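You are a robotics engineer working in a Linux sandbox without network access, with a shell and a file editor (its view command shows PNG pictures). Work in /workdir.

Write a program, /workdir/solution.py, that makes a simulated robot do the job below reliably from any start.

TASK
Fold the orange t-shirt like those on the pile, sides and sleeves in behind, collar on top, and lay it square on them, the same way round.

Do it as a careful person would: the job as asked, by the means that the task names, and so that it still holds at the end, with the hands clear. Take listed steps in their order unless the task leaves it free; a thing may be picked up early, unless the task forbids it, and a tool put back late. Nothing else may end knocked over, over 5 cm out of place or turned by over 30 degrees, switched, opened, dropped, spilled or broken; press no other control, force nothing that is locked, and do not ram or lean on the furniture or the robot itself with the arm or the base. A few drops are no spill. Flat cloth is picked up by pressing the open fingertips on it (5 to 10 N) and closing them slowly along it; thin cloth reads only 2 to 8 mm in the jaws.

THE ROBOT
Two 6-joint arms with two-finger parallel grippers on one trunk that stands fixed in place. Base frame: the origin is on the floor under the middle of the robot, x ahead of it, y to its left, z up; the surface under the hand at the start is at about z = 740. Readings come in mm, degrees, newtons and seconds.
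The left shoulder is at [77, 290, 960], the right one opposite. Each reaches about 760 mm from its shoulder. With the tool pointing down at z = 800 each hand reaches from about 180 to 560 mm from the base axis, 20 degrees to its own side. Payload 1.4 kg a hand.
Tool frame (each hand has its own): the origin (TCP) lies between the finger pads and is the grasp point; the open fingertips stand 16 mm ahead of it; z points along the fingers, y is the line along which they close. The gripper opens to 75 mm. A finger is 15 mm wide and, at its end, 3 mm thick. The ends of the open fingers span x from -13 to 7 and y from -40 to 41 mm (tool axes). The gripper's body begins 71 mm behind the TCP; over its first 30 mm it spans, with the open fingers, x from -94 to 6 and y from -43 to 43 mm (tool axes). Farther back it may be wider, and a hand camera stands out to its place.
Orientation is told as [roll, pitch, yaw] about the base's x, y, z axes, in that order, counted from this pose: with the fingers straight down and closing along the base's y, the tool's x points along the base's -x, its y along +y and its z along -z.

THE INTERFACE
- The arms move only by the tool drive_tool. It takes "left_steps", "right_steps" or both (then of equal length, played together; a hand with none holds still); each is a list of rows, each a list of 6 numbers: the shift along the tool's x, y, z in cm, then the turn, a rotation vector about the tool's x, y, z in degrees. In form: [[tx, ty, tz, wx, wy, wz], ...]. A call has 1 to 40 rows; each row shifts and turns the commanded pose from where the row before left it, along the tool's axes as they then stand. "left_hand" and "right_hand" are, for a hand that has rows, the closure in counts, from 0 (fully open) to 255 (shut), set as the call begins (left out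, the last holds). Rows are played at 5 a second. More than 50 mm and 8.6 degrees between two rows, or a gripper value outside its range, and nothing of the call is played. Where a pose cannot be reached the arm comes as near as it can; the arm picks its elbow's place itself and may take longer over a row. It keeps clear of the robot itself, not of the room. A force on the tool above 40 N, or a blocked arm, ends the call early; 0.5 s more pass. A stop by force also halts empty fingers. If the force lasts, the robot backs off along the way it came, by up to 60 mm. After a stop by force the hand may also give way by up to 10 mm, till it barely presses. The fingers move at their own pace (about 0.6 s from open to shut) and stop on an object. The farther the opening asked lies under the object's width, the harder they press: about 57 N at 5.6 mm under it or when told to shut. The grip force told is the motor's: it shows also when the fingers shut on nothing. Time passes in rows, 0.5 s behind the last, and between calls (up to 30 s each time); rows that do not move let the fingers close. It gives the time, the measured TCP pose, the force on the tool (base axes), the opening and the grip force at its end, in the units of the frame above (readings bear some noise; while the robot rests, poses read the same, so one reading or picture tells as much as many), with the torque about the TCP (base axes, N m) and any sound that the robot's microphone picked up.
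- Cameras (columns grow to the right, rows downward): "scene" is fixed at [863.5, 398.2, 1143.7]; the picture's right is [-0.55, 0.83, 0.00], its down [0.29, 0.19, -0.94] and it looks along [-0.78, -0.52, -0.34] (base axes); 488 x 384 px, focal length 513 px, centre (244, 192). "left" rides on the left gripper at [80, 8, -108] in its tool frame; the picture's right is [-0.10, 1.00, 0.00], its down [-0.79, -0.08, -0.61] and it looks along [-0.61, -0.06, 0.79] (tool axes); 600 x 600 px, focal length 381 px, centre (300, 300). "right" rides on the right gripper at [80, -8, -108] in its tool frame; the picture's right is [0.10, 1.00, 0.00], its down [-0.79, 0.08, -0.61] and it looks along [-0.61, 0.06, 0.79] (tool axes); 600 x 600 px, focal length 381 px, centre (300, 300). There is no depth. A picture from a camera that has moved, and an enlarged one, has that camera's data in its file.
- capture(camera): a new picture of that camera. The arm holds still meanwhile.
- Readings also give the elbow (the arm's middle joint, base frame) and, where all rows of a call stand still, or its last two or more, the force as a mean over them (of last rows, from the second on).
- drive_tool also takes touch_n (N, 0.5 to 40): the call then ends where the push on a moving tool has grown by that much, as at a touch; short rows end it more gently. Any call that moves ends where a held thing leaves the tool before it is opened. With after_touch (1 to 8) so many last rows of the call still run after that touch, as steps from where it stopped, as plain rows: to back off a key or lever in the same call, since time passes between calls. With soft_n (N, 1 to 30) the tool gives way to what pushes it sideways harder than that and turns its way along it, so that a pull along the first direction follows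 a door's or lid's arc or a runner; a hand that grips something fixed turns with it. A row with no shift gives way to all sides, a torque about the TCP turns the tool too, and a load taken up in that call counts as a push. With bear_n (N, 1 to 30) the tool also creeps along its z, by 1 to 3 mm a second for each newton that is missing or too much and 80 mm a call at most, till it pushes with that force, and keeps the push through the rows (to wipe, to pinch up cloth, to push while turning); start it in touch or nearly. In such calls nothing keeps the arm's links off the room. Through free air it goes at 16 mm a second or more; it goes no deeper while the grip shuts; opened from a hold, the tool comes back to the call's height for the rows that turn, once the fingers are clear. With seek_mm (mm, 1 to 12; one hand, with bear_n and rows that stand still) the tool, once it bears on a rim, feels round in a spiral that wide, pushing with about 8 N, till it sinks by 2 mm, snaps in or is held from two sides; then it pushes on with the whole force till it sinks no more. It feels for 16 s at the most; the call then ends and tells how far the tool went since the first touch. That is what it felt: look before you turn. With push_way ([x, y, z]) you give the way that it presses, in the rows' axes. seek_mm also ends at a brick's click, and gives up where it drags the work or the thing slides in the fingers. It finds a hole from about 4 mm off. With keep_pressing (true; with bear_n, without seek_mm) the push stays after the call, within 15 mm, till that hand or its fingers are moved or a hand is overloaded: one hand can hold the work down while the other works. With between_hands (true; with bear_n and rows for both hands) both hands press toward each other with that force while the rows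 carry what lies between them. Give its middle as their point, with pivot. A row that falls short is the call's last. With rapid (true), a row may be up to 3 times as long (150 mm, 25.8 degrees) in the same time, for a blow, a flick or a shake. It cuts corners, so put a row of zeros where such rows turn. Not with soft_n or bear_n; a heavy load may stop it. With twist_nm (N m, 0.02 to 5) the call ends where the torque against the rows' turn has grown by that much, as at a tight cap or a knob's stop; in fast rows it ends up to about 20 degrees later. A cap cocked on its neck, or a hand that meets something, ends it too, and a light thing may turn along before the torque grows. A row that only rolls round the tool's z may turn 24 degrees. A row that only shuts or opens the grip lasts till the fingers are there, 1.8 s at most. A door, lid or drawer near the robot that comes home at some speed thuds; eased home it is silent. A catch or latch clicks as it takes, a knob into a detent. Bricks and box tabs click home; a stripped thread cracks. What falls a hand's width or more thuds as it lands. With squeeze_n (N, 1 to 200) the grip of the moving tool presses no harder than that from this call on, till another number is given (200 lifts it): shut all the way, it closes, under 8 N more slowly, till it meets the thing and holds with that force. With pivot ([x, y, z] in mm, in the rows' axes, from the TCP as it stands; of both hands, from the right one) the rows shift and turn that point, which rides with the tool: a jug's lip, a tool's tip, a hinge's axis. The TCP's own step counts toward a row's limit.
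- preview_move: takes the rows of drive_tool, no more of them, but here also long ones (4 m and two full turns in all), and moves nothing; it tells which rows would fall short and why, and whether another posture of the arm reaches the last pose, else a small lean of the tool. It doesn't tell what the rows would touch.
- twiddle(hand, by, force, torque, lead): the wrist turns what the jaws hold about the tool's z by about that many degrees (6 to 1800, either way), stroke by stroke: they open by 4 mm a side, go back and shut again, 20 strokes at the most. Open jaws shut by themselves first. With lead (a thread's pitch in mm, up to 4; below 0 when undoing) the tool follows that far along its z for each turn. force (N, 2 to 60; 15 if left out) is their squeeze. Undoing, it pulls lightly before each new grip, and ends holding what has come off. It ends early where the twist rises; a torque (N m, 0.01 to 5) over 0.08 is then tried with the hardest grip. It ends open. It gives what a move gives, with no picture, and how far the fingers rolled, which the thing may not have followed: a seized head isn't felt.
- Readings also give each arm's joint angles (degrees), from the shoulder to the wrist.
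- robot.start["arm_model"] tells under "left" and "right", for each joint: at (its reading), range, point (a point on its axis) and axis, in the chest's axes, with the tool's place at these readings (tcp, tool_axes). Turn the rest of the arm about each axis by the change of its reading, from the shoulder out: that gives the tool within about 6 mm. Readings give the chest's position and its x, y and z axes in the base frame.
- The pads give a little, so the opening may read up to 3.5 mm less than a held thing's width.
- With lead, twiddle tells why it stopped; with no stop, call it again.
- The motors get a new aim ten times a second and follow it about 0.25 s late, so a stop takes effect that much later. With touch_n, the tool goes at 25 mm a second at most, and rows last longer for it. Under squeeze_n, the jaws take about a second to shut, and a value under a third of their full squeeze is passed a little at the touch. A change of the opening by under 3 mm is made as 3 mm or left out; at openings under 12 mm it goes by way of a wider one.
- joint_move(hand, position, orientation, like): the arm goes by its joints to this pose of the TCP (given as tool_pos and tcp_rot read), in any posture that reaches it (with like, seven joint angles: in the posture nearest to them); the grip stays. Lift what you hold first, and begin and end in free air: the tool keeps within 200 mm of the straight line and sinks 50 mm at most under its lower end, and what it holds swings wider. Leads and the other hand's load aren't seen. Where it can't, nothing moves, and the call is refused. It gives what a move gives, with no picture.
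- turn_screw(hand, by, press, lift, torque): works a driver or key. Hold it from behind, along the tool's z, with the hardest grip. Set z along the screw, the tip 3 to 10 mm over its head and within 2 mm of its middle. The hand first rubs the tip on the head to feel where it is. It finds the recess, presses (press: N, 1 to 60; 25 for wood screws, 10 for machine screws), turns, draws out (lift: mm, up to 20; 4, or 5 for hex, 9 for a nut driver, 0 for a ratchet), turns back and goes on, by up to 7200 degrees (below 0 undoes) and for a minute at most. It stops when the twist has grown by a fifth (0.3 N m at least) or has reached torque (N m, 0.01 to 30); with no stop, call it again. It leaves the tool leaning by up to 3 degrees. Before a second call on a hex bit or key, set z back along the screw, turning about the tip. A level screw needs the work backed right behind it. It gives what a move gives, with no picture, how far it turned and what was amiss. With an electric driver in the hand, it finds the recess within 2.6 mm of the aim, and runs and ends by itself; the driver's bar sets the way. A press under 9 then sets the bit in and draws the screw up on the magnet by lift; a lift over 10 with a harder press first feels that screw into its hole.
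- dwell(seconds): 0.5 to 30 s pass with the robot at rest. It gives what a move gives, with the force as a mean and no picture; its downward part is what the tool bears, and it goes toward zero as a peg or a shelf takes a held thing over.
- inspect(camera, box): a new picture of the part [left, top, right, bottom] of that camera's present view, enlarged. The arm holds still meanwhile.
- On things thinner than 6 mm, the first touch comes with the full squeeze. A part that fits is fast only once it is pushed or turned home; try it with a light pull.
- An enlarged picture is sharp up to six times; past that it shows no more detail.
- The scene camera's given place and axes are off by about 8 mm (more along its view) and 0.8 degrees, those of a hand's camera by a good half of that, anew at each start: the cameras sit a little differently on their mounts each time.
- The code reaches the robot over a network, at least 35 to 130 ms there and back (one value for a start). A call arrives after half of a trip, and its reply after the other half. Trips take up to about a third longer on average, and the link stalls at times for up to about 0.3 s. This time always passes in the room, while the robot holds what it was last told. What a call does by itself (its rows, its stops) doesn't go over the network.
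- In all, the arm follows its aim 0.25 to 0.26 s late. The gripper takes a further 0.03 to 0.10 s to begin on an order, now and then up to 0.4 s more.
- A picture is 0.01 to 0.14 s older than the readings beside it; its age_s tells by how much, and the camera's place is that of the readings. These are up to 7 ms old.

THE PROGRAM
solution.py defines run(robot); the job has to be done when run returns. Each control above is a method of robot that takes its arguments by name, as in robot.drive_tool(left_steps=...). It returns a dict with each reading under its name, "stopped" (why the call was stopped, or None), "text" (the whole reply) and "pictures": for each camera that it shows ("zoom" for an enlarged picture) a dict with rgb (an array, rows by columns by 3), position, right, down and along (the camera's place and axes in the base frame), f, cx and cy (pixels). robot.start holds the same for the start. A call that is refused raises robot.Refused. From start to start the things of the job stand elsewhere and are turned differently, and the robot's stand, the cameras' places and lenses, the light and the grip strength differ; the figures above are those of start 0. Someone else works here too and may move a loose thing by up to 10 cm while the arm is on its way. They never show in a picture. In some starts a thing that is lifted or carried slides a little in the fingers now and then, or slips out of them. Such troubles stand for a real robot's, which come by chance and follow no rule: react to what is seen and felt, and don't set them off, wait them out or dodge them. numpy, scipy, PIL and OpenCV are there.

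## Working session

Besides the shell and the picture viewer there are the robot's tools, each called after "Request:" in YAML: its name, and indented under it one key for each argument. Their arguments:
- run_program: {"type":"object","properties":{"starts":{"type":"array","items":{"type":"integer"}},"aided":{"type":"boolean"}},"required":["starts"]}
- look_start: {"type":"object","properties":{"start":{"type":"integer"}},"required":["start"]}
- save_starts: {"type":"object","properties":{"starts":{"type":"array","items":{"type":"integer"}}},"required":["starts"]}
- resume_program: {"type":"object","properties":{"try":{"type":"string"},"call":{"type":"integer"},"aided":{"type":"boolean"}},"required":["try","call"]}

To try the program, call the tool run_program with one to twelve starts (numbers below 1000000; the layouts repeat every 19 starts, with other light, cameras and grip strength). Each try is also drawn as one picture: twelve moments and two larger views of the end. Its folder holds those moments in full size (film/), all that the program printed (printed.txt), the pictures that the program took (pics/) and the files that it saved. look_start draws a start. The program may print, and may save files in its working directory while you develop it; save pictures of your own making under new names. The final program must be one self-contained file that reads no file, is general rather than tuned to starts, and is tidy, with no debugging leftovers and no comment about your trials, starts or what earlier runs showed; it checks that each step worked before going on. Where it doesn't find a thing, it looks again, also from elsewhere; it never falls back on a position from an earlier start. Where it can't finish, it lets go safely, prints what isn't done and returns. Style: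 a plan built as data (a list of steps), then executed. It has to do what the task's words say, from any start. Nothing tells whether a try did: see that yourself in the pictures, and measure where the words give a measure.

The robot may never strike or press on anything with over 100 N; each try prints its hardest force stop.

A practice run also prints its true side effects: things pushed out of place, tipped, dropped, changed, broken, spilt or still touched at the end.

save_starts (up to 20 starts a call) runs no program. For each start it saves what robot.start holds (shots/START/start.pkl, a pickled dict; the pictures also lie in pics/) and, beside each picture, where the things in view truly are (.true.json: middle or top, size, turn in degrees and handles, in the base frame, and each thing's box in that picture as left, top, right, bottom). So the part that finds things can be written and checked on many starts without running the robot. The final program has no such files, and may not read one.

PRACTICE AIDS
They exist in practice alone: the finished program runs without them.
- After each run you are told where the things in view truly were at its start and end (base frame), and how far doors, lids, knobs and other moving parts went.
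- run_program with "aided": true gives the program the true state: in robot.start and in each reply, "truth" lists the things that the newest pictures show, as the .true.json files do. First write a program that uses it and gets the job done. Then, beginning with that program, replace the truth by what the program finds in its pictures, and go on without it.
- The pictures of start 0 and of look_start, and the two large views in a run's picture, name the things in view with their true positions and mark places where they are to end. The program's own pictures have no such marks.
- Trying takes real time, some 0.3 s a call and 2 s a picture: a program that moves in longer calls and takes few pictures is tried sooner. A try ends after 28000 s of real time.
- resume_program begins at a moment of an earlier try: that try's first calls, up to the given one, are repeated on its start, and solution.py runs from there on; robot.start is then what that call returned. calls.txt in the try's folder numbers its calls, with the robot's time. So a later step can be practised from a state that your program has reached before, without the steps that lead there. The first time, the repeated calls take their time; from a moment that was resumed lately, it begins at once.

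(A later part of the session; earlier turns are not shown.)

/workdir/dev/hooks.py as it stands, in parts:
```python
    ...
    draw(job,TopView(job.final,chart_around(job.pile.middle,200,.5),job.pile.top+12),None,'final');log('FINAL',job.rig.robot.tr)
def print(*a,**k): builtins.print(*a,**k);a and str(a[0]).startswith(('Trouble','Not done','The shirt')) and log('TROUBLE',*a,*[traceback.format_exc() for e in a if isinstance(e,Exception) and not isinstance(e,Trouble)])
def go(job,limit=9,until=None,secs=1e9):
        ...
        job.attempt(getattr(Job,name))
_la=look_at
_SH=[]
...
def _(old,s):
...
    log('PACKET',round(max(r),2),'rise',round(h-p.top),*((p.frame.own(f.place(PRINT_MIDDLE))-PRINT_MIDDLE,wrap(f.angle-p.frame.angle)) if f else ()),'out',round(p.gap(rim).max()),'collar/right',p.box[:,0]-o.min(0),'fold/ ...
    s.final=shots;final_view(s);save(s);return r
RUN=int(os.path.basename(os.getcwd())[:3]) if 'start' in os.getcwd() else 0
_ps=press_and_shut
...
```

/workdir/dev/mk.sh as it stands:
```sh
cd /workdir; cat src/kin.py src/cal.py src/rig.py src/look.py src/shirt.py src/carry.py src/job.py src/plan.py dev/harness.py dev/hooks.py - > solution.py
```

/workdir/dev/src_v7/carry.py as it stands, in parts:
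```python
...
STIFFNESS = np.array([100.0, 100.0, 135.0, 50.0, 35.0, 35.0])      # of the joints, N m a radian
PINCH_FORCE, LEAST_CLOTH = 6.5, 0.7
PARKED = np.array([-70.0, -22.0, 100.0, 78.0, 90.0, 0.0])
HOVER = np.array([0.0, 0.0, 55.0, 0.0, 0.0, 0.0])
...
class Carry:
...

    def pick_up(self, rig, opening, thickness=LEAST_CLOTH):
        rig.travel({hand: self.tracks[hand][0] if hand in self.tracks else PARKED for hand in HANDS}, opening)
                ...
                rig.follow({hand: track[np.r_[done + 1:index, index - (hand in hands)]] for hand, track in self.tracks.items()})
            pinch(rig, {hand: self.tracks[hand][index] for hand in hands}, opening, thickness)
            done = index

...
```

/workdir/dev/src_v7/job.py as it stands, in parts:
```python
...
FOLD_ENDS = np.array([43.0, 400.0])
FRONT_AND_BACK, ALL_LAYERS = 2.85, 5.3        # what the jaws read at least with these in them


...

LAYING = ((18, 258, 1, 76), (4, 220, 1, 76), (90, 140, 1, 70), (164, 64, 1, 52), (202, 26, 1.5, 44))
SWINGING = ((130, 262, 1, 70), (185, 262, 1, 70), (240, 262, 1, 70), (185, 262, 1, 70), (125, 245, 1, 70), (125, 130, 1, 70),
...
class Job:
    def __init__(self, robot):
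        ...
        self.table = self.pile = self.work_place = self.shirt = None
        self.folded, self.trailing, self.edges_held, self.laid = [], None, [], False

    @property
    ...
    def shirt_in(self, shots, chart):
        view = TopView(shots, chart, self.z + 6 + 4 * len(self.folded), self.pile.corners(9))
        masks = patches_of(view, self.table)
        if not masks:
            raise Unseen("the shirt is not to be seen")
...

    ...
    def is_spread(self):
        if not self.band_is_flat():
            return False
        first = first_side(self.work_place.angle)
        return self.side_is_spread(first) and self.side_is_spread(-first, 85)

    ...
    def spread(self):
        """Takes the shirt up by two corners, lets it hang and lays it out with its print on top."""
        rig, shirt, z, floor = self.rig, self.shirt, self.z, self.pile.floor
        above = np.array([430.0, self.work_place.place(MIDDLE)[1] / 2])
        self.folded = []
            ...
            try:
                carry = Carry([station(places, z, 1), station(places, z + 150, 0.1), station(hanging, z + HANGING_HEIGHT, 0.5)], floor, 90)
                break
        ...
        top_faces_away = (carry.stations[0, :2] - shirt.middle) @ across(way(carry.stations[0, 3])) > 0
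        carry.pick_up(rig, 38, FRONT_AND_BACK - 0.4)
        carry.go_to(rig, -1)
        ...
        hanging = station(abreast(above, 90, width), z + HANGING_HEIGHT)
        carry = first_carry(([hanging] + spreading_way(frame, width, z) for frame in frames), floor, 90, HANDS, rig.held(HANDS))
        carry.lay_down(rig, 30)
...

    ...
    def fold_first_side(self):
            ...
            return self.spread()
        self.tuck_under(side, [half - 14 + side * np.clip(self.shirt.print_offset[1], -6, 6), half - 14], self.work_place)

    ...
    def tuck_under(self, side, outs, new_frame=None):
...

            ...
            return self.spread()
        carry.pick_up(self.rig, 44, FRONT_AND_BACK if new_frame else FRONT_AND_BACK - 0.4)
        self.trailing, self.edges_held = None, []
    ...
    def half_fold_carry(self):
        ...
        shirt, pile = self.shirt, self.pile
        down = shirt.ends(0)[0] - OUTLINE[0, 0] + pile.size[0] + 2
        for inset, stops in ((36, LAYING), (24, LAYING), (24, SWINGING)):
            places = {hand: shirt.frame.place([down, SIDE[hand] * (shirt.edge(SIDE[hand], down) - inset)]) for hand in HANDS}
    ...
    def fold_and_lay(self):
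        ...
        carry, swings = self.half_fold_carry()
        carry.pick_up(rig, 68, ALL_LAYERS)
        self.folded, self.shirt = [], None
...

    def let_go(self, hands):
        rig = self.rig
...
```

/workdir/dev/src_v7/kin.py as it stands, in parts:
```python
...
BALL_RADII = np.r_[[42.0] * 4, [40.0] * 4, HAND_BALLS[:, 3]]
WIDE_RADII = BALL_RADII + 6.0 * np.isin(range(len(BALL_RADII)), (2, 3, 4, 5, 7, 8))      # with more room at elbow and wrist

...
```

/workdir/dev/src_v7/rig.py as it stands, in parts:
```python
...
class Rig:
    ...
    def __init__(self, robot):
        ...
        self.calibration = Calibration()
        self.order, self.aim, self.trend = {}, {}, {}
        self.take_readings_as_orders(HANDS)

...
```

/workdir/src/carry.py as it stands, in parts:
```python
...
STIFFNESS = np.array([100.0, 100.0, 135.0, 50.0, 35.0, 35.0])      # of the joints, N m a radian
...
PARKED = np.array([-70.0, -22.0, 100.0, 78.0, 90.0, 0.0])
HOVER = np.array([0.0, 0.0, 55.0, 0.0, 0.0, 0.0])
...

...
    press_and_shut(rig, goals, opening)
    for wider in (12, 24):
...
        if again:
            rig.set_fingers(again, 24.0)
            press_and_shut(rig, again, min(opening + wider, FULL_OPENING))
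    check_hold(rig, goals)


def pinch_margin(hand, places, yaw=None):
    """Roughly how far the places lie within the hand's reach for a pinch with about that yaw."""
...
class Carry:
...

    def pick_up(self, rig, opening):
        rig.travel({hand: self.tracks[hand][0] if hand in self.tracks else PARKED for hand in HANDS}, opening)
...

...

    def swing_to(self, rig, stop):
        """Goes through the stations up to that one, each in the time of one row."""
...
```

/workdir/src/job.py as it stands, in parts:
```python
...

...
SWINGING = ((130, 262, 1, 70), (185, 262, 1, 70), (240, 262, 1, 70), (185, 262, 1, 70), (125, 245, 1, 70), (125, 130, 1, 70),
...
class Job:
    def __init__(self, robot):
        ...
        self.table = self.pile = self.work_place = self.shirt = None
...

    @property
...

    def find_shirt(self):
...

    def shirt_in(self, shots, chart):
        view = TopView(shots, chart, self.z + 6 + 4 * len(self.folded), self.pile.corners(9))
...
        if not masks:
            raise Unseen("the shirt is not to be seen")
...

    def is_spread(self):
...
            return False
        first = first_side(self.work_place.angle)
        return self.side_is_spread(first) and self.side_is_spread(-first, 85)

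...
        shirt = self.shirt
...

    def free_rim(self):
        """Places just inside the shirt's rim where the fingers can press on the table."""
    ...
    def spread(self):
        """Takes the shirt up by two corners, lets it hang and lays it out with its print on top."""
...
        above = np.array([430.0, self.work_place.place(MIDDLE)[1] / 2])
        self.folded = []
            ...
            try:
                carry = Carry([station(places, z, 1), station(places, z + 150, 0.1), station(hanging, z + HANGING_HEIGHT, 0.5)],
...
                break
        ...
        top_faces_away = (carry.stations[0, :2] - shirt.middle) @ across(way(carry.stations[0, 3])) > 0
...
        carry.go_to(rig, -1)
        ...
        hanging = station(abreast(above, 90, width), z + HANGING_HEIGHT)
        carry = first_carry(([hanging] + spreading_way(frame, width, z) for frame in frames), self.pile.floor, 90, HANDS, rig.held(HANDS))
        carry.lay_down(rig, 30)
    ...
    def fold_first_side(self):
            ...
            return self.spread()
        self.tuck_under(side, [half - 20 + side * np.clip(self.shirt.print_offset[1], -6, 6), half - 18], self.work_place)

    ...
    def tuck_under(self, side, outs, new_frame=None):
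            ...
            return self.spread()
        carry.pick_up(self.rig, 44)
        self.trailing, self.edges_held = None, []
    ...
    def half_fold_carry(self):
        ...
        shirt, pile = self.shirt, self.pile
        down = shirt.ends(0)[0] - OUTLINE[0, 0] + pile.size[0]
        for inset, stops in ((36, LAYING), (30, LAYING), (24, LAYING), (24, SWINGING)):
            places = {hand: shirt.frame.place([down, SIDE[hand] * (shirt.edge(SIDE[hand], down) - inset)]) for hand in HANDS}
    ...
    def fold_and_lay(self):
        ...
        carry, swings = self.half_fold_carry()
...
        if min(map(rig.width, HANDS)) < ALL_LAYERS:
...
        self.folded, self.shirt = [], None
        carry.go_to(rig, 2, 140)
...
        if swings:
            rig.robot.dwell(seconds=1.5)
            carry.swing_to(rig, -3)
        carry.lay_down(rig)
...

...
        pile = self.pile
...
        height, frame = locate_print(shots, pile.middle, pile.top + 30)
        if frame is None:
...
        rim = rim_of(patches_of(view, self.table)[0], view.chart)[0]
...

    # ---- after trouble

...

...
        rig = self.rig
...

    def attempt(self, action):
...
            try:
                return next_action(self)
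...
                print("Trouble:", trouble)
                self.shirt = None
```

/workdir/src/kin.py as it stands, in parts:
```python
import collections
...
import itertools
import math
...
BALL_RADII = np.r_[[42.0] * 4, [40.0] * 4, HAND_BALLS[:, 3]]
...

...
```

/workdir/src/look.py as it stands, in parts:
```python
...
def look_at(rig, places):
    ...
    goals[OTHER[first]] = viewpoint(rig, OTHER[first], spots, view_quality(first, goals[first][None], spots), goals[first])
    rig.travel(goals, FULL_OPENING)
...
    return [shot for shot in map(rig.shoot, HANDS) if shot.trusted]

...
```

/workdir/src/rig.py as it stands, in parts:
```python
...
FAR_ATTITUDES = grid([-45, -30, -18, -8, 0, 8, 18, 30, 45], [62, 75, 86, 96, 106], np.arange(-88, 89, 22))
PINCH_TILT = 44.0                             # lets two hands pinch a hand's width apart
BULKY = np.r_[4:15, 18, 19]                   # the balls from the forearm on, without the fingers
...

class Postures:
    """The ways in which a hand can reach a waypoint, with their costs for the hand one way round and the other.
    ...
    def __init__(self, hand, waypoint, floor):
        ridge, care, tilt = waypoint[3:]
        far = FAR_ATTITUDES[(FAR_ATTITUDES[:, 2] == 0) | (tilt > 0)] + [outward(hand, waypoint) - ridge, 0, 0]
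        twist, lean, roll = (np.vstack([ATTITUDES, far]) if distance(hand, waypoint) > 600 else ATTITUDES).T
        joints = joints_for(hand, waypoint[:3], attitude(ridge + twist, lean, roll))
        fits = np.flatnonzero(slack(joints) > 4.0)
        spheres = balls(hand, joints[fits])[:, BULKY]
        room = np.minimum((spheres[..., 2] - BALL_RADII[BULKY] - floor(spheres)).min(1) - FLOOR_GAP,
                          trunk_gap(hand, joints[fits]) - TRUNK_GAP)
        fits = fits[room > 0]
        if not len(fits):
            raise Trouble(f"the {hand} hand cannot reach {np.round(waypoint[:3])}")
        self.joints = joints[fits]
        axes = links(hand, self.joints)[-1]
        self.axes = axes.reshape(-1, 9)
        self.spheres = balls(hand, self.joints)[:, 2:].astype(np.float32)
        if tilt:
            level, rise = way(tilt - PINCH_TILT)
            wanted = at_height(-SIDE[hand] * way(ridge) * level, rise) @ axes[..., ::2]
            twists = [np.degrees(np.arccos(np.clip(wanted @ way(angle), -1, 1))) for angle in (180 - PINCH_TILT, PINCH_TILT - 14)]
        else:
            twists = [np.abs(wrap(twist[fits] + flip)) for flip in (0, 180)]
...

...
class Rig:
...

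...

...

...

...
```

```bash
cd /workdir
python3 - <<'E'
exec(open('dev/ed.py').read())
sub('src/kin.py',"WIDE_RADII = BALL_RADII + 6.0 * np.isin(range(len(BALL_RADII)), (2, 3, 4, 5, 7, 8))      # with more room at elbow and wrist",
"WIDE_RADII = BALL_RADII + np.r_[0, 0, 13, 13, 13, 6, 0, 0, 6, [0] * 11]      # with more room at elbow and wrist")
# --- anchoring
sub('src/rig.py',"        self.order, self.aim, self.trend = {}, {}, {}\n","        self.order, self.aim, self.trend, self.adrift = {}, {}, {}, set()\n")
sub('src/rig.py','''        short = any("out of reach" in key for key in self.reply)
        if fault or short:
            self.take_readings_as_orders(steps)
''','''        short = any("out of reach" in key for key in self.reply)
        if fault or short:
            self.adrift.update(steps)
            self.take_readings_as_orders([hand for hand, rows in steps.items() if fault or np.any(rows)])
''')
sub('src/rig.py','''    def play(self, rows''','''    def anchor(self):
        """After a move was cut short only a whole pose makes the hand's order certain again, since rows tell changes."""
        for hand in sorted(self.adrift):
            place, axes = self.order[hand]
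            angles = Rotation.from_matrix(axes @ DOWN).as_euler("xyz", degrees=True)
            with contextlib.suppress(self.robot.Refused):
                self.reply = self.robot.joint_move(hand=hand, position=place.tolist(), orientation=angles.tolist(),
                                                   like=list(self.reply[hand + "_joint angles"]))
                self.adrift.remove(hand)

    def play(self, rows''')
sub('src/kin.py',"import collections\n","import collections\nimport contextlib\n")
sub('src/look.py',"    rig.travel(goals, FULL_OPENING)\n","    rig.travel(goals, FULL_OPENING)\n    rig.anchor()\n")
# --- pinches
cut('src/carry.py','def pinch(rig, goals','def pinch_margin','''def pinch(rig, goals, opening):
    """Pinches the cloth up; a hand that gets too little of it tries again with its fingers farther apart."""
    press_and_shut(rig, goals, opening)
    for wider in (12, 24):
        again = {hand: joints for hand, joints in goals.items() if rig.width(hand) < THIN_PINCH}
        if again:
            rig.set_fingers(again, 24.0)
            press_and_shut(rig, again, min(opening + wider, FULL_OPENING))
    check_hold(rig, goals)


''')
sub('src/carry.py',"PINCH_FORCE, LEAST_CLOTH = 6.5, 0.7\n","PINCH_FORCE = 6.5\nLEAST_CLOTH, THIN_PINCH, ALL_LAYERS = 0.7, 2.45, 4.4              # what the jaws read with that in them\n")
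sub('src/carry.py',"def pick_up(self, rig, opening, thickness=LEAST_CLOTH):","def pick_up(self, rig, opening):")
sub('src/carry.py',"for hand in hands}, opening, thickness)","for hand in hands}, opening)")
sub('src/carry.py','''    def swing_to(''','''    def trim(self, rig):
        """Shifts the rest of the way by what the hands lack of their places, but leaves the pull on the cloth as it is."""
        misses = {hand: miss_of(rig, hand) for hand in HANDS}
        line = unit(rig.tip("left") - rig.tip("right"))
        pull = line * ((misses["left"] - misses["right"]) @ line) / 2
        for hand, track in self.tracks.items():
            trimmed = shifted(hand, track, misses[hand] - SIDE[hand] * pull)
            self.tracks[hand] = np.where(slack(trimmed)[:, None] > 1, trimmed, track)

    def swing_to(''')
sub('src/job.py',"FRONT_AND_BACK, ALL_LAYERS = 2.85, 5.3        # what the jaws read at least with these in them\n","")
sub('src/job.py',"carry.pick_up(rig, 38, FRONT_AND_BACK - 0.4)","carry.pick_up(rig, 38)")
sub('src/job.py',"carry.pick_up(self.rig, 44, FRONT_AND_BACK if new_frame else FRONT_AND_BACK - 0.4)","carry.pick_up(self.rig, 44)")
sub('src/job.py',"        if not self.band_is_flat():\n            return False\n        first","        if self.edges_held[-1:] == [0] or not self.band_is_flat():\n            return False\n        first")
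sub('src/job.py',"    def is_spread(self):\n",'    def is_spread(self):\n        """Whether the shirt lies ready for folding; hanging from its hem leaves its sleeves out of place."""\n')
sub('src/job.py',"[half - 14 + side * np.clip(self.shirt.print_offset[1], -6, 6), half - 14]","[half - 20 + side * np.clip(self.shirt.print_offset[1], -6, 6), half - 18]")
sub('src/job.py','''        masks = patches_of(view, self.table)
        if not masks:''','''        masks = [mask for mask in patches_of(view, self.table) if cv2.erode(mask.astype(np.uint8), disc(26 / chart.step)).any()]
        if not masks:''')
sub('src/job.py','''        rig, shirt, z, floor = self.rig, self.shirt, self.z, self.pile.floor
''','''        rig, shirt, z = self.rig, self.shirt, self.z
''')
sub('src/job.py',"station(hanging, z + HANGING_HEIGHT, 0.5)], floor, 90)","station(hanging, z + HANGING_HEIGHT, 0.5)],\n                              self.heap_floor, 90)")
sub('src/job.py',"for frame in frames), floor, 90, HANDS","for frame in frames), self.pile.floor, 90, HANDS")
sub('src/job.py','''    def free_rim(self):''','''    def heap_floor(self, places):
        """How high the pile, or the shirt while it is crumpled, may reach at these places."""
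        shirt = self.shirt
        height = np.interp(shirt.mask.sum() * shirt.chart.step ** 2, [60000, 100000], [38, 0])
        return np.maximum(self.pile.floor(places), self.z + np.minimum(shirt.chart.read(shirt.depth, places), height))

    def free_rim(self):''')
cut('src/job.py','    def find_shirt(self):','    def shirt_in','''    def find_shirt(self):
        """Looks for the shirt on the table; where it is not there, it lies on the pile and is taken off again."""
        if not self.on_pile:
            with contextlib.suppress(Unseen):
                return self.look(self.work_place.place(MIDDLE), 300)
        self.on_pile = False
        self.fetch(self.pile.frame.place(grid([120, 185], [-45, 0, 45])), self.pile.top + 12)

''')
sub('src/job.py',"        self.folded, self.trailing, self.edges_held, self.laid = [], None, [], False\n",
"        self.folded, self.trailing, self.edges_held = [], None, []\n        self.on_pile, self.laid, self.leniency = False, False, 1.0\n")
sub('src/job.py',"pile.size[0] + 2","pile.size[0]")
sub('src/job.py',"((36, LAYING), (24, LAYING), (24, SWINGING))","((36, LAYING), (30, LAYING), (24, LAYING), (24, SWINGING))")
sub('src/job.py',"LAYING = ((18, 258, 1, 76), (4, 220, 1, 76), (90, 140, 1, 70), (164, 64, 1, 52), (202, 26, 1.5, 44))",
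"LAYING = ((16, 268, 1, 76), (18, 244, 1, 76), (14, 218, 1, 76), (96, 140, 1, 70), (168, 64, 1, 52), (204, 26, 1.5, 44))")
cut('src/job.py','        carry.pick_up(rig, 68, ALL_LAYERS)','    # ---- after trouble','''        carry.pick_up(rig, 68)
        if min(map(rig.width, HANDS)) < ALL_LAYERS:
            raise Trouble("the hands have not got all layers of the shirt")
        self.folded, self.shirt = [], None
        carry.go_to(rig, 2, 140)
        carry.go_to(rig, 3 if swings else 4, 140)
        carry.trim(rig)
        if swings:
            rig.robot.dwell(seconds=1.5)
            carry.swing_to(rig, -3)
        carry.lay_down(rig)
        self.on_pile = True
        self.laid = max(self.faults()) < self.leniency
        self.leniency += 0.08

    def faults(self):
        """How the shirt on the pile differs from a neat one, each measure as a share of what may pass."""
        pile = self.pile
        shots = [shot for side in (-55, 55) for shot in look_at(self.rig, around(pile.middle + side * pile.frame.left, 135))]
        height, frame = locate_print(shots, pile.middle, pile.top + 30)
        if frame is None:
            return [np.inf]
        view = TopView(shots, chart_around(pile.middle, 260), pile.top + 18)
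        rim = rim_of(patches_of(view, self.table)[0], view.chart)[0]
        collar, chest = pile.frame.own(frame.place([OUTLINE[0], PRINT_MIDDLE])) - [OUTLINE[0], PRINT_MIDDLE]
        return np.abs([(height - pile.top - 27) / 16, wrap(frame.angle - pile.frame.angle) / 8, collar[1] / 20,
                       chest[1] / 20, (chest[0] + 8) / 20, pile.gap(rim).max() / 20])

''')
cut('src/job.py','    def attempt(self',None,'''    def attempt(self, action):
        """Does a step; whatever goes wrong in it, the hands are to get free again."""
        for next_action in (action, Job.recover, Job.recover, Job.let_go):
            try:
                return next_action(self)
            except Exception as trouble:
                print("Trouble:", trouble)
                self.shirt = None
''')
sub('src/job.py',"    def let_go(self, hands):","    def let_go(self, hands=HANDS):")
# hooks
cut('dev/hooks.py',"@hook(Job,'lies_square')","RUN=int",'''_la=look_at
_SH=[]
def look_at(rig,places):
    r=_la(rig,places);_SH.extend(r);return r
@hook(Job,'faults')
def _(old,s):
    _SH.clear();r=old(s);shots=list(_SH)
    p=s.pile;h,f=locate_print(shots,p.middle,p.top+30);v=TopView(shots,chart_around(p.middle,260),p.top+18);rim=rim_of(patches_of(v,s.table)[0],v.chart)[0];o=p.frame.own(rim)
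    log('PACKET',round(max(r),2),'rise',round(h-p.top),*((p.frame.own(f.place(PRINT_MIDDLE))-PRINT_MIDDLE,wrap(f.angle-p.frame.angle)) if f else ()),'out',round(p.gap(rim).max()),'collar/right',p.box[:,0]-o.min(0),'fold/left',o.max(0)-p.box[:,1])
    s.final=shots;final_view(s);save(s);return r
''')
sub('dev/hooks.py',"and log('TROUBLE',*a)","and log('TROUBLE',*a,*[traceback.format_exc() for e in a if isinstance(e,Exception) and not isinstance(e,Trouble)])")
E
sh dev/mk.sh </dev/null; cat dev/dry.py | head -50; cat dev/t20.py; cat dev/x4.py
```

```text
# dry-run the planning of an experiment
src=open('/workdir/solution.py').read()
exec(src)
class R: table_z=740.
def resume(*a): return None,R
def top(*a,**k): pass
def carry(rig,P,**k):
    D,idx=dense(P);t=time.time();T,cost=plan_tracks(hov(D),lambda p:740.);T={h:t[1:-1] for h,t in T.items()};print('cost',cost,time.time()-t)
    for i in idx: print({h:np.round(stance_of(h,t[i])).astype(int).tolist() for h,t in T.items()},arms_gap(T)[i] if len(T)>1 else '')
run(None)
exec(open('/workdir/dev/fake.py').read().split("if __name__")[0]);print=builtins.print
import sys
def report(c):
    print('cost',round(c.cost,1),c.pinches);r0={}
    for k,i in enumerate(c.marks):
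        o=''
        for h,t in c.tracks.items():
            p,R=pose_of(h,t[i]);inw=at_height(-SIDE[h]*way(c.stations[k,3]),0);r0.setdefault(h,R.T@inw);r=R@r0[h];z=R[:,2]
            o+=f" | {p.round()} d{distance(h,p):.0f} az {heading(z):.0f} lean {np.degrees(np.arccos(-z[2])):.0f} ytilt {np.degrees(np.arcsin(R[2,1])):.0f} ridge tw {wrap(heading(r)-heading(inw)):.0f} up {np.degrees(np.arcsin(r[2])):.0f} q6 {t[i][5]:.0f}"
        print(o.replace('. ',' '))
def x3(j):
    t0=time.time();c,s=j.half_fold_carry();print(s,round(time.time()-t0,1),'s',end=' ');report(c)
if __name__=='__main__':
  for r,c in {44:116,56:148,61:167,74:179}.items():
    j,_,tr=undump(f'/workdir/runs/031_start{r}/state_{c:03d}.pkl');print(r,j.pile.middle,j.pile.frame.angle,fr(j.shirt.frame));x3(j)
AT={44:116,50:110,56:148,58:109,61:167,42:198,74:179}
WISH={}
@hook(Postures,'__init__')
def _(old,s,hand,wp,floor):
    old(s,hand,wp,floor)
    if wp[2]>890 and WISH:
        z=links(hand,s.joints)[-1][...,2];lean=np.degrees(np.arccos(-z[:,2]))
        s.costs=[c+((lean-WISH[hand])/15)**2 for c in s.costs]
@hook(Carry,'lay_down')
def _(old,s,rig,*a):
    r=rig.robot.inspect(camera='scene',box=[0,60,330,330]);show(r['pictures']['zoom']['rgb'],'hang');old(s,rig,*a)
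def run(robot):
    job=resume(robot,f'031_start{START}',AT[START]);WISH.update(left=70,right=80)
    tag('  and_lay');job.attempt(Job.fold_and_lay)
```

```bash
cd /workdir; python3 - <<'E'
exec(open('dev/ed.py').read())
cut('src/rig.py','        far = FAR_ATTITUDES[','    def gaps(self','''        far = FAR_ATTITUDES[(FAR_ATTITUDES[:, 2] == 0) | (tilt > 0)] + [outward(hand, waypoint) - ridge, 0, 0]
        choices = [ATTITUDES] + [far] * int(distance(hand, waypoint) > 600)
        if tilt > PINCH_TILT:
            choices.append(ROLLED_ATTITUDES[np.min(twists_of(hand, ROLLED_ATTITUDES, tilt), 0) < ROLL_GATE])
        choices = np.vstack(choices)
        joints = joints_for(hand, waypoint[:3], attitude(*(choices + [ridge, 0, 0]).T))
        fits = np.flatnonzero(slack(joints) > 4.0)
        spheres = balls(hand, joints[fits])[:, BULKY]
        room = np.minimum((spheres[..., 2] - BALL_RADII[BULKY] - floor(spheres)).min(1) - FLOOR_GAP,
                          trunk_gap(hand, joints[fits]) - TRUNK_GAP)
        fits = fits[room > 0]
        if not len(fits):
            raise Trouble(f"the {hand} hand cannot reach {np.round(waypoint[:3])}")
        self.joints = joints[fits]
        self.axes = links(hand, self.joints)[-1].reshape(-1, 9)
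        self.spheres = balls(hand, self.joints)[:, 2:].astype(np.float32)
        strain = 0.1 * (choices[fits, 1] / 45) ** 2 + np.abs(choices[fits, 2]) / 200 + 0.5 / slack(self.joints)
        self.costs = [strain + care * ((twist / 45) ** 2 + 2000 * (twist > 100)) for twist in twists_of(hand, choices[fits], tilt)]

''')
sub('src/rig.py','class Postures:','''def twists_of(hand, choices, tilt):
    """How far each attitude twists the ridge of cloth in the jaws, with the hand one way round and the other."""
    if not tilt:
        return [np.abs(wrap(choices[:, 0] + flip)) for flip in (0, 180)]
    level, rise = way(tilt - PINCH_TILT)
    wanted = np.array([-SIDE[hand] * level, 0.0, rise]) @ attitude(*choices.T)[..., ::2]
    return [np.degrees(np.arccos(np.clip(wanted @ way(angle), -1, 1))) for angle in (180 - PINCH_TILT, PINCH_TILT - 14)]


class Postures:''')
sub('src/rig.py',"PINCH_TILT = 44.0","ROLLED_ATTITUDES = grid(np.arange(-180, 180, 15), [-62, -45, 55, 67, 80, 95], [-48, -24, 24, 48])\nROLL_GATE = 20\nPINCH_TILT = 44.0")
E
sh dev/mk.sh </dev/null; cat > dev/t25.py <<'E'
exec(open('/workdir/dev/t20.py').read().split("\nif __name__")[0])
AT={1007:86,1016:84,1025:79,1008:139}
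for r in map(int,sys.argv[1:] or AT):
    j,_,tr=undump(f'/workdir/runs/034_start{r}/state_{AT[r]:03d}.pkl');print(r,j.pile.middle,j.pile.frame.angle,fr(j.shirt.frame))
    for ROLL_GATE in(0,20): x3(j)
E
python3 dev/t25.py 1007 1025 | sed 's/  */ /g'
```

```text
1007 [ 468.4 -336.4] 3.5 [475 112]@14
False 2.1 s cost 26.9 [(1, ('left', 'right'))]
 | [458 160 739.] d422 az -76 lean 44 ytilt 0 ridge tw 0 up -0 q6 -61 | [483 63 739.] d557 az 104 lean 44 ytilt -0 ridge tw 0 up 0 q6 -67
 | [457 163 849.] d420 az -76 lean 55 ytilt -0 ridge tw 0 up 11 q6 -62 | [483 60 849.] d556 az 104 lean 55 ytilt -0 ridge tw 0 up 11 q6 -67
 | [ 457 165 1004.] d419 az -76 lean 67 ytilt 0 ridge tw 0 up 23 q6 -60 | [ 484 58 1004.] d555 az 89 lean 55 ytilt -0 ridge tw -15 up 11 q6 -45
 | [ 563 -276 1047.] d764 az -67 lean 86 ytilt 44 ridge tw -15 up 28 q6 -45 | [ 570 -385 1047.] d517 az 48 lean 67 ytilt 0 ridge tw -45 up 23 q6 -54
 | [ 561 -276 1023.] d763 az -67 lean 86 ytilt 22 ridge tw -0 up 38 q6 -24 | [ 568 -385 1023.] d515 az 49 lean 67 ytilt -0 ridge tw -45 up 23 q6 -54
 | [ 565 -275 997.] d765 az -67 lean 86 ytilt 22 ridge tw -0 up 38 q6 -24 | [ 572 -385 997.] d519 az 49 lean 67 ytilt 0 ridge tw -45 up 23 q6 -54
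 | [ 483 -280 919.] d718 az -84 lean 75 ytilt -0 ridge tw 3 up 31 q6 -11 | [ 490 -390 919.] d439 az 64 lean 44 ytilt 0 ridge tw -30 up -0 q6 -87
 | [ 411 -285 843.] d682 az -89 lean 62 ytilt -0 ridge tw -3 up 18 q6 -20 | [ 418 -395 843.] d370 az 78 lean 38 ytilt -0 ridge tw -15 up -6 q6 -108
 | [ 375 -287 805.] d666 az -86 lean 55 ytilt 0 ridge tw 0 up 11 q6 -18 | [ 382 -397 805.] d336 az 78 lean 38 ytilt 0 ridge tw -15 up -6 q6 -112
False 2.3 s cost 26.4 [(1, ('right',)), (4, ('left',))]
 | [458 160 739.] d422 az -76 lean 44 ytilt 0 ridge tw 0 up -0 q6 -61 | [483 63 750.] d557 az 104 lean 30 ytilt -0 ridge tw 0 up -0 q6 105
 | [457 163 849.] d420 az -76 lean 55 ytilt -0 ridge tw 0 up 11 q6 -62 | [483 60 849.] d556 az 104 lean 45 ytilt 0 ridge tw 0 up 15 q6 103
 | [ 457 165 1004.] d419 az -76 lean 67 ytilt 0 ridge tw 0 up 23 q6 -60 | [ 484 58 1004.] d555 az 104 lean 62 ytilt -0 ridge tw 0 up 32 q6 104
 | [ 563 -276 1047.] d764 az -67 lean 86 ytilt 44 ridge tw -15 up 28 q6 -45 | [ 570 -385 1047.] d517 az 49 lean 62 ytilt 21 ridge tw -22 up 28 q6 89
 | [ 561 -276 1023.] d763 az -67 lean 86 ytilt 22 ridge tw -0 up 38 q6 -24 | [ 568 -385 1023.] d515 az 48 lean 62 ytilt 21 ridge tw -22 up 28 q6 89
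 | [ 565 -275 997.] d765 az -67 lean 86 ytilt 22 ridge tw -0 up 38 q6 -24 | [ 572 -385 997.] d519 az 48 lean 62 ytilt 21 ridge tw -22 up 28 q6 90
 | [ 483 -280 919.] d718 az -84 lean 75 ytilt -0 ridge tw 3 up 31 q6 -11 | [ 490 -390 919.] d439 az 63 lean 45 ytilt 17 ridge tw -9 up 12 q6 57
 | [ 411 -285 843.] d682 az -89 lean 62 ytilt -0 ridge tw -3 up 18 q6 -20 | [ 418 -395 843.] d370 az 93 lean 30 ytilt 0 ridge tw 0 up -0 q6 51
 | [ 375 -287 805.] d666 az -86 lean 55 ytilt 0 ridge tw 0 up 11 q6 -18 | [ 382 -397 805.] d336 az 93 lean 30 ytilt 0 ridge tw 0 up -0 q6 48
1025 [ 522. -289.4] 2.0 [507 136]@13
False 3.7 s cost 27.1 [(1, ('left', 'right'))]
 | [481 183 737.] d437 az -77 lean 44 ytilt -0 ridge tw 0 up 0 q6 -68 | [503 86 737.] d587 az 103 lean 44 ytilt 0 ridge tw 0 up 0 q6 -63
 | [480 186 847.] d435 az -77 lean 55 ytilt -0 ridge tw 0 up 11 q6 -70 | [503 83 847.] d586 az 103 lean 55 ytilt 0 ridge tw 0 up 11 q6 -63
 | [ 480 188 1002.] d434 az -77 lean 67 ytilt -0 ridge tw 0 up 23 q6 -71 | [ 504 81 1002.] d585 az 88 lean 55 ytilt 0 ridge tw -15 up 11 q6 -42
 | [ 619 -231 1043.] d771 az -62 lean 96 ytilt 22 ridge tw 3 up 47 q6 -20 | [ 622 -341 1043.] d564 az 47 lean 67 ytilt 0 ridge tw -45 up 23 q6 -40
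 | [ 617 -231 1019.] d769 az -62 lean 96 ytilt 22 ridge tw 3 up 47 q6 -20 | [ 620 -341 1019.] d562 az 47 lean 67 ytilt 0 ridge tw -45 up 23 q6 -40
 | [ 621 -231 993.] d772 az -61 lean 96 ytilt 22 ridge tw 3 up 47 q6 -20 | [ 624 -341 993.] d566 az 47 lean 67 ytilt -0 ridge tw -45 up 23 q6 -40
 | [ 539 -234 915.] d717 az -66 lean 75 ytilt 21 ridge tw 4 up 28 q6 -28 | [ 542 -344 915.] d484 az 62 lean 55 ytilt 0 ridge tw -30 up 11 q6 -76
 | [ 467 -236 839.] d673 az -83 lean 62 ytilt 0 ridge tw 5 up 18 q6 -20 | [ 470 -346 839.] d413 az 77 lean 44 ytilt -0 ridge tw -15 up 0 q6 -99
 | [ 431 -238 801.] d653 az -88 lean 55 ytilt -0 ridge tw 0 up 11 q6 -25 | [ 434 -348 801.] d377 az 92 lean 31 ytilt 0 ridge tw 0 up -13 q6 -110
False 4.3 s cost 26.2 [(1, ('left', 'right'))]
 | [481 183 737.] d437 az -77 lean 44 ytilt -0 ridge tw 0 up 0 q6 -68 | [503 86 737.] d587 az 103 lean 44 ytilt 0 ridge tw 0 up 0 q6 -63
 | [480 186 847.] d435 az -77 lean 55 ytilt -0 ridge tw 0 up 11 q6 -70 | [503 83 847.] d586 az 103 lean 67 ytilt 0 ridge tw 0 up 23 q6 -58
 | [ 480 188 1002.] d434 az -77 lean 67 ytilt -0 ridge tw 0 up 23 q6 -71 | [ 504 81 1002.] d585 az 88 lean 67 ytilt -22 ridge tw 3 up 19 q6 -57
 | [ 619 -231 1043.] d771 az -58 lean 95 ytilt 24 ridge tw 5 up 46 q6 -22 | [ 622 -341 1043.] d564 az 47 lean 80 ytilt -47 ridge tw -10 up 21 q6 -69
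 | [ 617 -231 1019.] d769 az -52 lean 86 ytilt 22 ridge tw 16 up 38 q6 -23 | [ 620 -341 1019.] d562 az 47 lean 80 ytilt -47 ridge tw -10 up 21 q6 -69
 | [ 621 -231 993.] d772 az -51 lean 86 ytilt 22 ridge tw 17 up 38 q6 -23 | [ 624 -341 993.] d566 az 47 lean 80 ytilt -47 ridge tw -10 up 21 q6 -69
 | [ 539 -234 915.] d717 az -58 lean 67 ytilt 22 ridge tw 12 up 19 q6 -28 | [ 542 -344 915.] d484 az 47 lean 67 ytilt -43 ridge tw -12 up 10 q6 -92
 | [ 467 -236 839.] d673 az -73 lean 55 ytilt 19 ridge tw -2 up 8 q6 -38 | [ 470 -346 839.] d413 az 77 lean 44 ytilt -0 ridge tw -15 up 0 q6 -99
 | [ 431 -238 801.] d653 az -88 lean 55 ytilt -0 ridge tw 0 up 11 q6 -25 | [ 434 -348 801.] d377 az 92 lean 31 ytilt 0 ridge tw 0 up -13 q6 -110
```

```bash
cd /workdir; cat > dev/r1.py <<'E'
LAYS=[0]
@hook(Job,'fold_and_lay')
def _(old,s):
    global ROLL_GATE
    ROLL_GATE=20*((START+LAYS[0])%2);log('GATE',ROLL_GATE)
    old(s);s.laid=False;LAYS[0]+=1
def run(robot):
    job=Job(robot)
    go(job,40,secs=1700)
    while LAYS[0]<(2 if time.time()-_T0<1900 or LAYS[0] and not job.on_pile else 1) and time.time()-_T0<3300:
        if go(job,1): break
E
sh dev/mk.sh < dev/r1.py; python3 -m pyflakes solution.py 2>&1 | head; python3 -c "
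import os;os.chdir('/tmp');exec(open('/workdir/solution.py').read())
j,_,tr=undump('/workdir/runs/034_start1007/state_015.pkl') if os.path.exists('/workdir/runs/034_start1007/state_015.pkl') else (None,)*3
print(j.shirt.mask.sum(), j.heap_floor(np.array([[[498,46,800.],[300,0,800]]])))
"
```

```text
python3.13: No module named pyflakes
34599 [[777.8 740.3]]
```

Request:
run_program:
  starts: [1026,1031,1033,1027,1030,1043,1028,1029,1035,1036,1038,1042]
  aided: true

```text
start 1026: the program ran to its end; ended at 289 s after 135 calls; force stops 0; side effects: none; picture: runs/035_start1026/film.png
truly, at the start (base frame, mm): orange t-shirt middle [498.0, 46.0, 766.0], its own corners (two of the hem, then the upper outer ends) [[516.0, 40.0, 741.0], [480.0, 96.0, 741.0], [457.0, 132.0, 745.0], [565.0, -26.0, 741.0]], the middle of its top edge [494.0, 161.0, 741.0], 24% lying open; folded orange t-shirt middle [463.0, -353.0, 771.0], turned -89.0 degrees; folded orange t-shirt middle [461.0, -350.0, 750.0], turned -91.0 degrees
truly, at the end (base frame, mm): orange t-shirt middle [440.0, -356.0, 799.0], its own corners (two of the hem, then the upper outer ends) [[508.0, -340.0, 799.0], [527.0, -397.0, 787.0], [502.0, -343.0, 805.0], [483.0, -373.0, 795.0]], the middle of its top edge [552.0, -354.0, 783.0], 28% lying open; folded orange t-shirt middle [463.0, -353.0, 771.0], turned -89.0 degrees; folded orange t-shirt middle [461.0, -350.0, 750.0], turned -91.0 degrees

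start 1031: the program ran to its end; ended at 234 s after 113 calls; force stops 0; side effects: none; picture: runs/035_start1031/film.png
truly, at the start (base frame, mm): orange t-shirt middle [443.0, 48.0, 766.0], its own corners (two of the hem, then the upper outer ends) [[459.0, 39.0, 741.0], [434.0, 101.0, 741.0], [418.0, 140.0, 745.0], [497.0, -35.0, 741.0]], the middle of its top edge [460.0, 161.0, 741.0], 24% lying open; folded orange t-shirt middle [463.0, -353.0, 771.0], turned -89.0 degrees; folded orange t-shirt middle [461.0, -350.0, 750.0], turned -91.0 degrees
truly, at the end (base frame, mm): orange t-shirt middle [440.0, -346.0, 802.0], its own corners (two of the hem, then the upper outer ends) [[490.0, -306.0, 785.0], [513.0, -401.0, 785.0], [474.0, -314.0, 804.0], [467.0, -349.0, 796.0]], the middle of its top edge [557.0, -349.0, 787.0], 26% lying open; folded orange t-shirt middle [463.0, -353.0, 771.0], turned -89.0 degrees; folded orange t-shirt middle [461.0, -350.0, 750.0], turned -91.0 degrees

start 1033: the program ran to its end; ended at 210 s after 96 calls; force stops 0; side effects: none; picture: runs/035_start1033/film.png
truly, at the start (base frame, mm): orange t-shirt middle [506.0, 24.0, 766.0], its own corners (two of the hem, then the upper outer ends) [[519.0, 11.0, 741.0], [512.0, 77.0, 741.0], [507.0, 119.0, 745.0], [536.0, -70.0, 741.0]], the middle of its top edge [553.0, 129.0, 741.0], 24% lying open; folded orange t-shirt middle [463.0, -353.0, 771.0], turned -89.0 degrees; folded orange t-shirt middle [461.0, -350.0, 750.0], turned -91.0 degrees
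truly, at the end (base frame, mm): orange t-shirt middle [447.0, -355.0, 797.0], its own corners (two of the hem, then the upper outer ends) [[530.0, -290.0, 789.0], [516.0, -379.0, 785.0], [506.0, -307.0, 794.0], [475.0, -397.0, 797.0]], the middle of its top edge [563.0, -364.0, 783.0], 26% lying open; folded orange t-shirt middle [463.0, -353.0, 771.0], turned -89.0 degrees; folded orange t-shirt middle [461.0, -350.0, 750.0], turned -91.0 degrees

start 1027: the program ran to its end; ended at 342 s after 158 calls; force stops 0; side effects: none; picture: runs/035_start1027/film.png
truly, at the start (base frame, mm): orange t-shirt middle [482.0, 164.0, 766.0], its own corners (two of the hem, then the upper outer ends) [[495.0, 178.0, 741.0], [429.0, 169.0, 741.0], [387.0, 162.0, 745.0], [576.0, 196.0, 741.0]], the middle of its top edge [376.0, 208.0, 741.0], 24% lying open
truly, at the end (base frame, mm): orange t-shirt middle [771.0, -139.0, 798.0], its own corners (two of the hem, then the upper outer ends) [[791.0, -63.0, 784.0], [873.0, -112.0, 783.0], [799.0, -93.0, 792.0], [822.0, -86.0, 791.0]], the middle of its top edge [854.0, -61.0, 783.0], 28% lying open

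start 1030: the program ran to its end; ended at 401 s after 189 calls; force stops 0; side effects: none; picture: runs/035_start1030/film.png
truly, at the start (base frame, mm): orange t-shirt middle [513.0, 196.0, 766.0], its own corners (two of the hem, then the upper outer ends) [[531.0, 201.0, 741.0], [470.0, 229.0, 741.0], [432.0, 245.0, 745.0], [609.0, 174.0, 741.0]], the middle of its top edge [446.0, 290.0, 741.0], 24% lying open
truly, at the end (base frame, mm): orange t-shirt middle [756.0, -135.0, 803.0], its own corners (two of the hem, then the upper outer ends) [[733.0, -68.0, 783.0], [815.0, -131.0, 783.0], [784.0, -70.0, 796.0], [771.0, -96.0, 782.0]], the middle of its top edge [784.0, -64.0, 783.0], 24% lying open

start 1043: the program ran to its end; ended at 263 s after 115 calls; force stops 0; side effects: none; picture: runs/035_start1043/film.png
truly, at the start (base frame, mm): orange t-shirt middle [401.0, 89.0, 766.0], its own corners (two of the hem, then the upper outer ends) [[420.0, 91.0, 741.0], [366.0, 129.0, 741.0], [331.0, 153.0, 745.0], [491.0, 49.0, 741.0]], the middle of its top edge [355.0, 194.0, 741.0], 24% lying open
truly, at the end (base frame, mm): orange t-shirt middle [700.0, -222.0, 801.0], its own corners (two of the hem, then the upper outer ends) [[677.0, -149.0, 790.0], [784.0, -216.0, 785.0], [763.0, -201.0, 805.0], [748.0, -177.0, 787.0]], the middle of its top edge [786.0, -150.0, 783.0], 27% lying open

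start 1028: the program ran to its end; ended at 190 s after 97 calls; force stops 0; side effects: none; picture: runs/035_start1028/film.png
truly, at the start (base frame, mm): orange t-shirt middle [483.0, 260.0, 766.0], its own corners (two of the hem, then the upper outer ends) [[502.0, 256.0, 741.0], [461.0, 308.0, 741.0], [434.0, 341.0, 745.0], [559.0, 196.0, 741.0]], the middle of its top edge [467.0, 374.0, 741.0], 24% lying open; folded orange t-shirt middle [513.0, -203.0, 771.0], turned -89.0 degrees; folded orange t-shirt middle [511.0, -200.0, 750.0], turned -91.0 degrees
truly, at the end (base frame, mm): orange t-shirt middle [485.0, -216.0, 796.0], its own corners (two of the hem, then the upper outer ends) [[541.0, -139.0, 790.0], [501.0, -281.0, 786.0], [572.0, -197.0, 788.0], [541.0, -247.0, 783.0]], the middle of its top edge [620.0, -223.0, 783.0], 30% lying open

start 1029: the program ran to its end; ended at 192 s after 92 calls; force stops 0; side effects: none; picture: runs/035_start1029/film.png
truly, at the start (base frame, mm): orange t-shirt middle [537.0, 170.0, 766.0], its own corners (two of the hem, then the upper outer ends) [[556.0, 166.0, 741.0], [514.0, 218.0, 741.0], [488.0, 251.0, 745.0], [613.0, 106.0, 741.0]], the middle of its top edge [521.0, 284.0, 741.0], 24% lying open; folded orange t-shirt middle [463.0, -253.0, 771.0], turned -89.0 degrees; folded orange t-shirt middle [461.0, -250.0, 750.0], turned -91.0 degrees
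truly, at the end (base frame, mm): orange t-shirt middle [447.0, -246.0, 798.0], its own corners (two of the hem, then the upper outer ends) [[510.0, -208.0, 788.0], [522.0, -285.0, 789.0], [496.0, -199.0, 808.0], [509.0, -250.0, 783.0]], the middle of its top edge [562.0, -255.0, 783.0], 29% lying open; folded orange t-shirt middle [463.0, -253.0, 771.0], turned -89.0 degrees; folded orange t-shirt middle [461.0, -250.0, 750.0], turned -91.0 degrees

start 1035: the program ran to its end; ended at 352 s after 175 calls; force stops 0; side effects: none; picture: runs/035_start1035/film.png
truly, at the start (base frame, mm): orange t-shirt middle [473.0, 46.0, 766.0], its own corners (two of the hem, then the upper outer ends) [[488.0, 35.0, 741.0], [473.0, 100.0, 741.0], [462.0, 141.0, 745.0], [515.0, -43.0, 741.0]], the middle of its top edge [506.0, 156.0, 741.0], 24% lying open; folded orange t-shirt middle [513.0, -303.0, 771.0], turned -89.0 degrees; folded orange t-shirt middle [511.0, -300.0, 750.0], turned -91.0 degrees
truly, at the end (base frame, mm): orange t-shirt middle [496.0, -300.0, 799.0], its own corners (two of the hem, then the upper outer ends) [[588.0, -276.0, 795.0], [563.0, -350.0, 795.0], [549.0, -261.0, 808.0], [523.0, -302.0, 791.0]], the middle of its top edge [612.0, -301.0, 783.0], 27% lying open; folded orange t-shirt middle [513.0, -303.0, 771.0], turned -89.0 degrees

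start 1036: the program ran to its end; ended at 200 s after 108 calls; force stops 0; side effects: none; picture: runs/035_start1036/film.png
truly, at the start (base frame, mm): orange t-shirt middle [498.0, 52.0, 766.0], its own corners (two of the hem, then the upper outer ends) [[513.0, 40.0, 741.0], [500.0, 106.0, 741.0], [492.0, 147.0, 745.0], [536.0, -39.0, 741.0]], the middle of its top edge [537.0, 161.0, 741.0], 24% lying open; folded orange t-shirt middle [463.0, -303.0, 771.0], turned -89.0 degrees; folded orange t-shirt middle [461.0, -300.0, 750.0], turned -91.0 degrees
truly, at the end (base frame, mm): orange t-shirt middle [447.0, -297.0, 799.0], its own corners (two of the hem, then the upper outer ends) [[521.0, -250.0, 789.0], [526.0, -334.0, 788.0], [518.0, -250.0, 796.0], [485.0, -288.0, 805.0]], the middle of its top edge [555.0, -302.0, 783.0], 26% lying open; folded orange t-shirt middle [463.0, -303.0, 771.0], turned -89.0 degrees

start 1038: the program ran to its end; ended at 439 s after 209 calls; force stops 0; side effects: none; picture: runs/035_start1038/film.png
truly, at the start (base frame, mm): orange t-shirt middle [486.0, 245.0, 766.0], its own corners (two of the hem, then the upper outer ends) [[505.0, 247.0, 741.0], [451.0, 285.0, 741.0], [416.0, 308.0, 745.0], [577.0, 205.0, 741.0]], the middle of its top edge [438.0, 350.0, 741.0], 24% lying open; folded orange t-shirt middle [463.0, -203.0, 771.0], turned -89.0 degrees; folded orange t-shirt middle [461.0, -200.0, 750.0], turned -91.0 degrees
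truly, at the end (base frame, mm): orange t-shirt middle [542.0, 161.0, 744.0], its own corners (two of the hem, then the upper outer ends) [[375.0, -48.0, 748.0], [677.0, -64.0, 741.0], [709.0, 257.0, 748.0], [313.0, 279.0, 745.0]], the middle of its top edge [558.0, 362.0, 742.0], 92% lying open; folded orange t-shirt middle [463.0, -203.0, 771.0], turned -89.0 degrees; folded orange t-shirt middle [461.0, -200.0, 750.0], turned -91.0 degrees

start 1042: the program ran to its end; ended at 420 s after 193 calls; force stops 0; side effects: none; picture: runs/035_start1042/film.png
truly, at the start (base frame, mm): orange t-shirt middle [469.0, 178.0, 766.0], its own corners (two of the hem, then the upper outer ends) [[486.0, 168.0, 741.0], [462.0, 231.0, 741.0], [447.0, 270.0, 745.0], [521.0, 94.0, 741.0]], the middle of its top edge [489.0, 291.0, 741.0], 24% lying open; folded orange t-shirt middle [513.0, -253.0, 771.0], turned -89.0 degrees; folded orange t-shirt middle [511.0, -250.0, 750.0], turned -91.0 degrees
truly, at the end (base frame, mm): orange t-shirt middle [382.0, 104.0, 747.0], its own corners (two of the hem, then the upper outer ends) [[297.0, -95.0, 742.0], [442.0, -122.0, 752.0], [589.0, 182.0, 744.0], [441.0, 201.0, 741.0]], the middle of its top edge [363.0, 306.0, 746.0], 66% lying open
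```

```bash
cd /workdir; python3 dev/pk.py 035 100; grep -H "^GATE\|^TROUBLE\|joint_move\|out of reach" runs/035*/log.txt | sed 's/runs.035_start//; s/.log.txt//; s/real.* w [0-9.]* //' | cut -c1-200; cd dev; python3 views.py 035 380 4 'view_*final*'
```

```text
035 1026 corners -111,-81 78,-98 66,97 -102,88 neck 89 -3 mid -23 -3 top 825 open 0.28 | 1.05 rise 37 [ 8.5 -7.1] -0.5 out 21 collar/right [-7. 20.9] fold/left [4.5 8.3]
035 1027 corners -111,-63 78,-83 87,107 -116,83 neck 98 4 mid -16 9 top 828 open 0.28 | 1.03 rise 38 [-2.2 7.7] -2.5 out 21 collar/right [10.7 5.9] fold/left [11.2 20.7]
035 1028 corners -137,-81 104,-107 102,72 -111,79 neck 107 -22 mid -28 -13 top 831 open 0.3 | 1.41 rise 33 [-23.3 -25.1] 2.0 out 28 collar/right [ 6.8 15.6] fold/left [28.1 -5.8]
035 1029 corners -114,-74 106,-83 89,104 -110,86 neck 99 -4 mid -16 7 top 820 open 0.29 | 0.78 rise 39 [-21.2 -0.8] -6.0 out 15 collar/right [ 8. -0.6] fold/left [ 4.7 15.4]
035 1030 corners -107,-70 70,-58 68,116 -108,96 neck 47 52 mid -24 23 top 837 open 0.24 | 1.9 rise 54 [-4.6 29.3] 3.0 out 38 collar/right [-10.5 -6.2] fold/left [ 8.9 37.9]
035 1031 corners -106,-76 93,-78 90,77 -94,97 neck 94 2 mid -23 7 top 832 open 0.26 | 0.91 rise 39 [ -5.2 -13.4] -2.0 out 7 collar/right [1.5 0.2] fold/left [4.2 6.8]
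035 1033 corners -110,-68 83,-100 103,65 -98,89 neck 100 -13 mid -16 -2 top 822 open 0.26 | 1.22 rise 33 [-14.1 -15.9] -3.5 out 12 collar/right [ 8. 12.2] fold/left [3.9 3.7]
035 1035 corners -113,-77 101,-84 102,74 -103,91 neck 99 0 mid -17 3 top 825 open 0.27 | 0.71 rise 38 [-14.7 5.7] -2.0 out 9 collar/right [8.2 1.8] fold/left [8.9 2.4]
035 1036 corners -107,-80 102,-80 71,108 -104,95 neck 92 -1 mid -16 6 top 823 open 0.26 | 1.42 rise 38 [ -5.6 -18.7] -4.0 out 15 collar/right [3.5 1.9] fold/left [ 5.9 14.8]
035 1043 corners -109,-74 69,-87 69,84 -103,78 neck 87 -11 mid -25 1 top 835 open 0.27 | 1.32 rise 45 [4.9 4.9] -7.0 out 26 collar/right [-6.3 23.6] fold/left [ 1.8 26.4]
1026:GATE 0
1027:GATE 20
1028:GATE 0
1029:GATE 20
1030:GATE 0
1031:GATE 20
1033:GATE 20
1035:GATE 20
1036:GATE 0
1043:GATE 20
```

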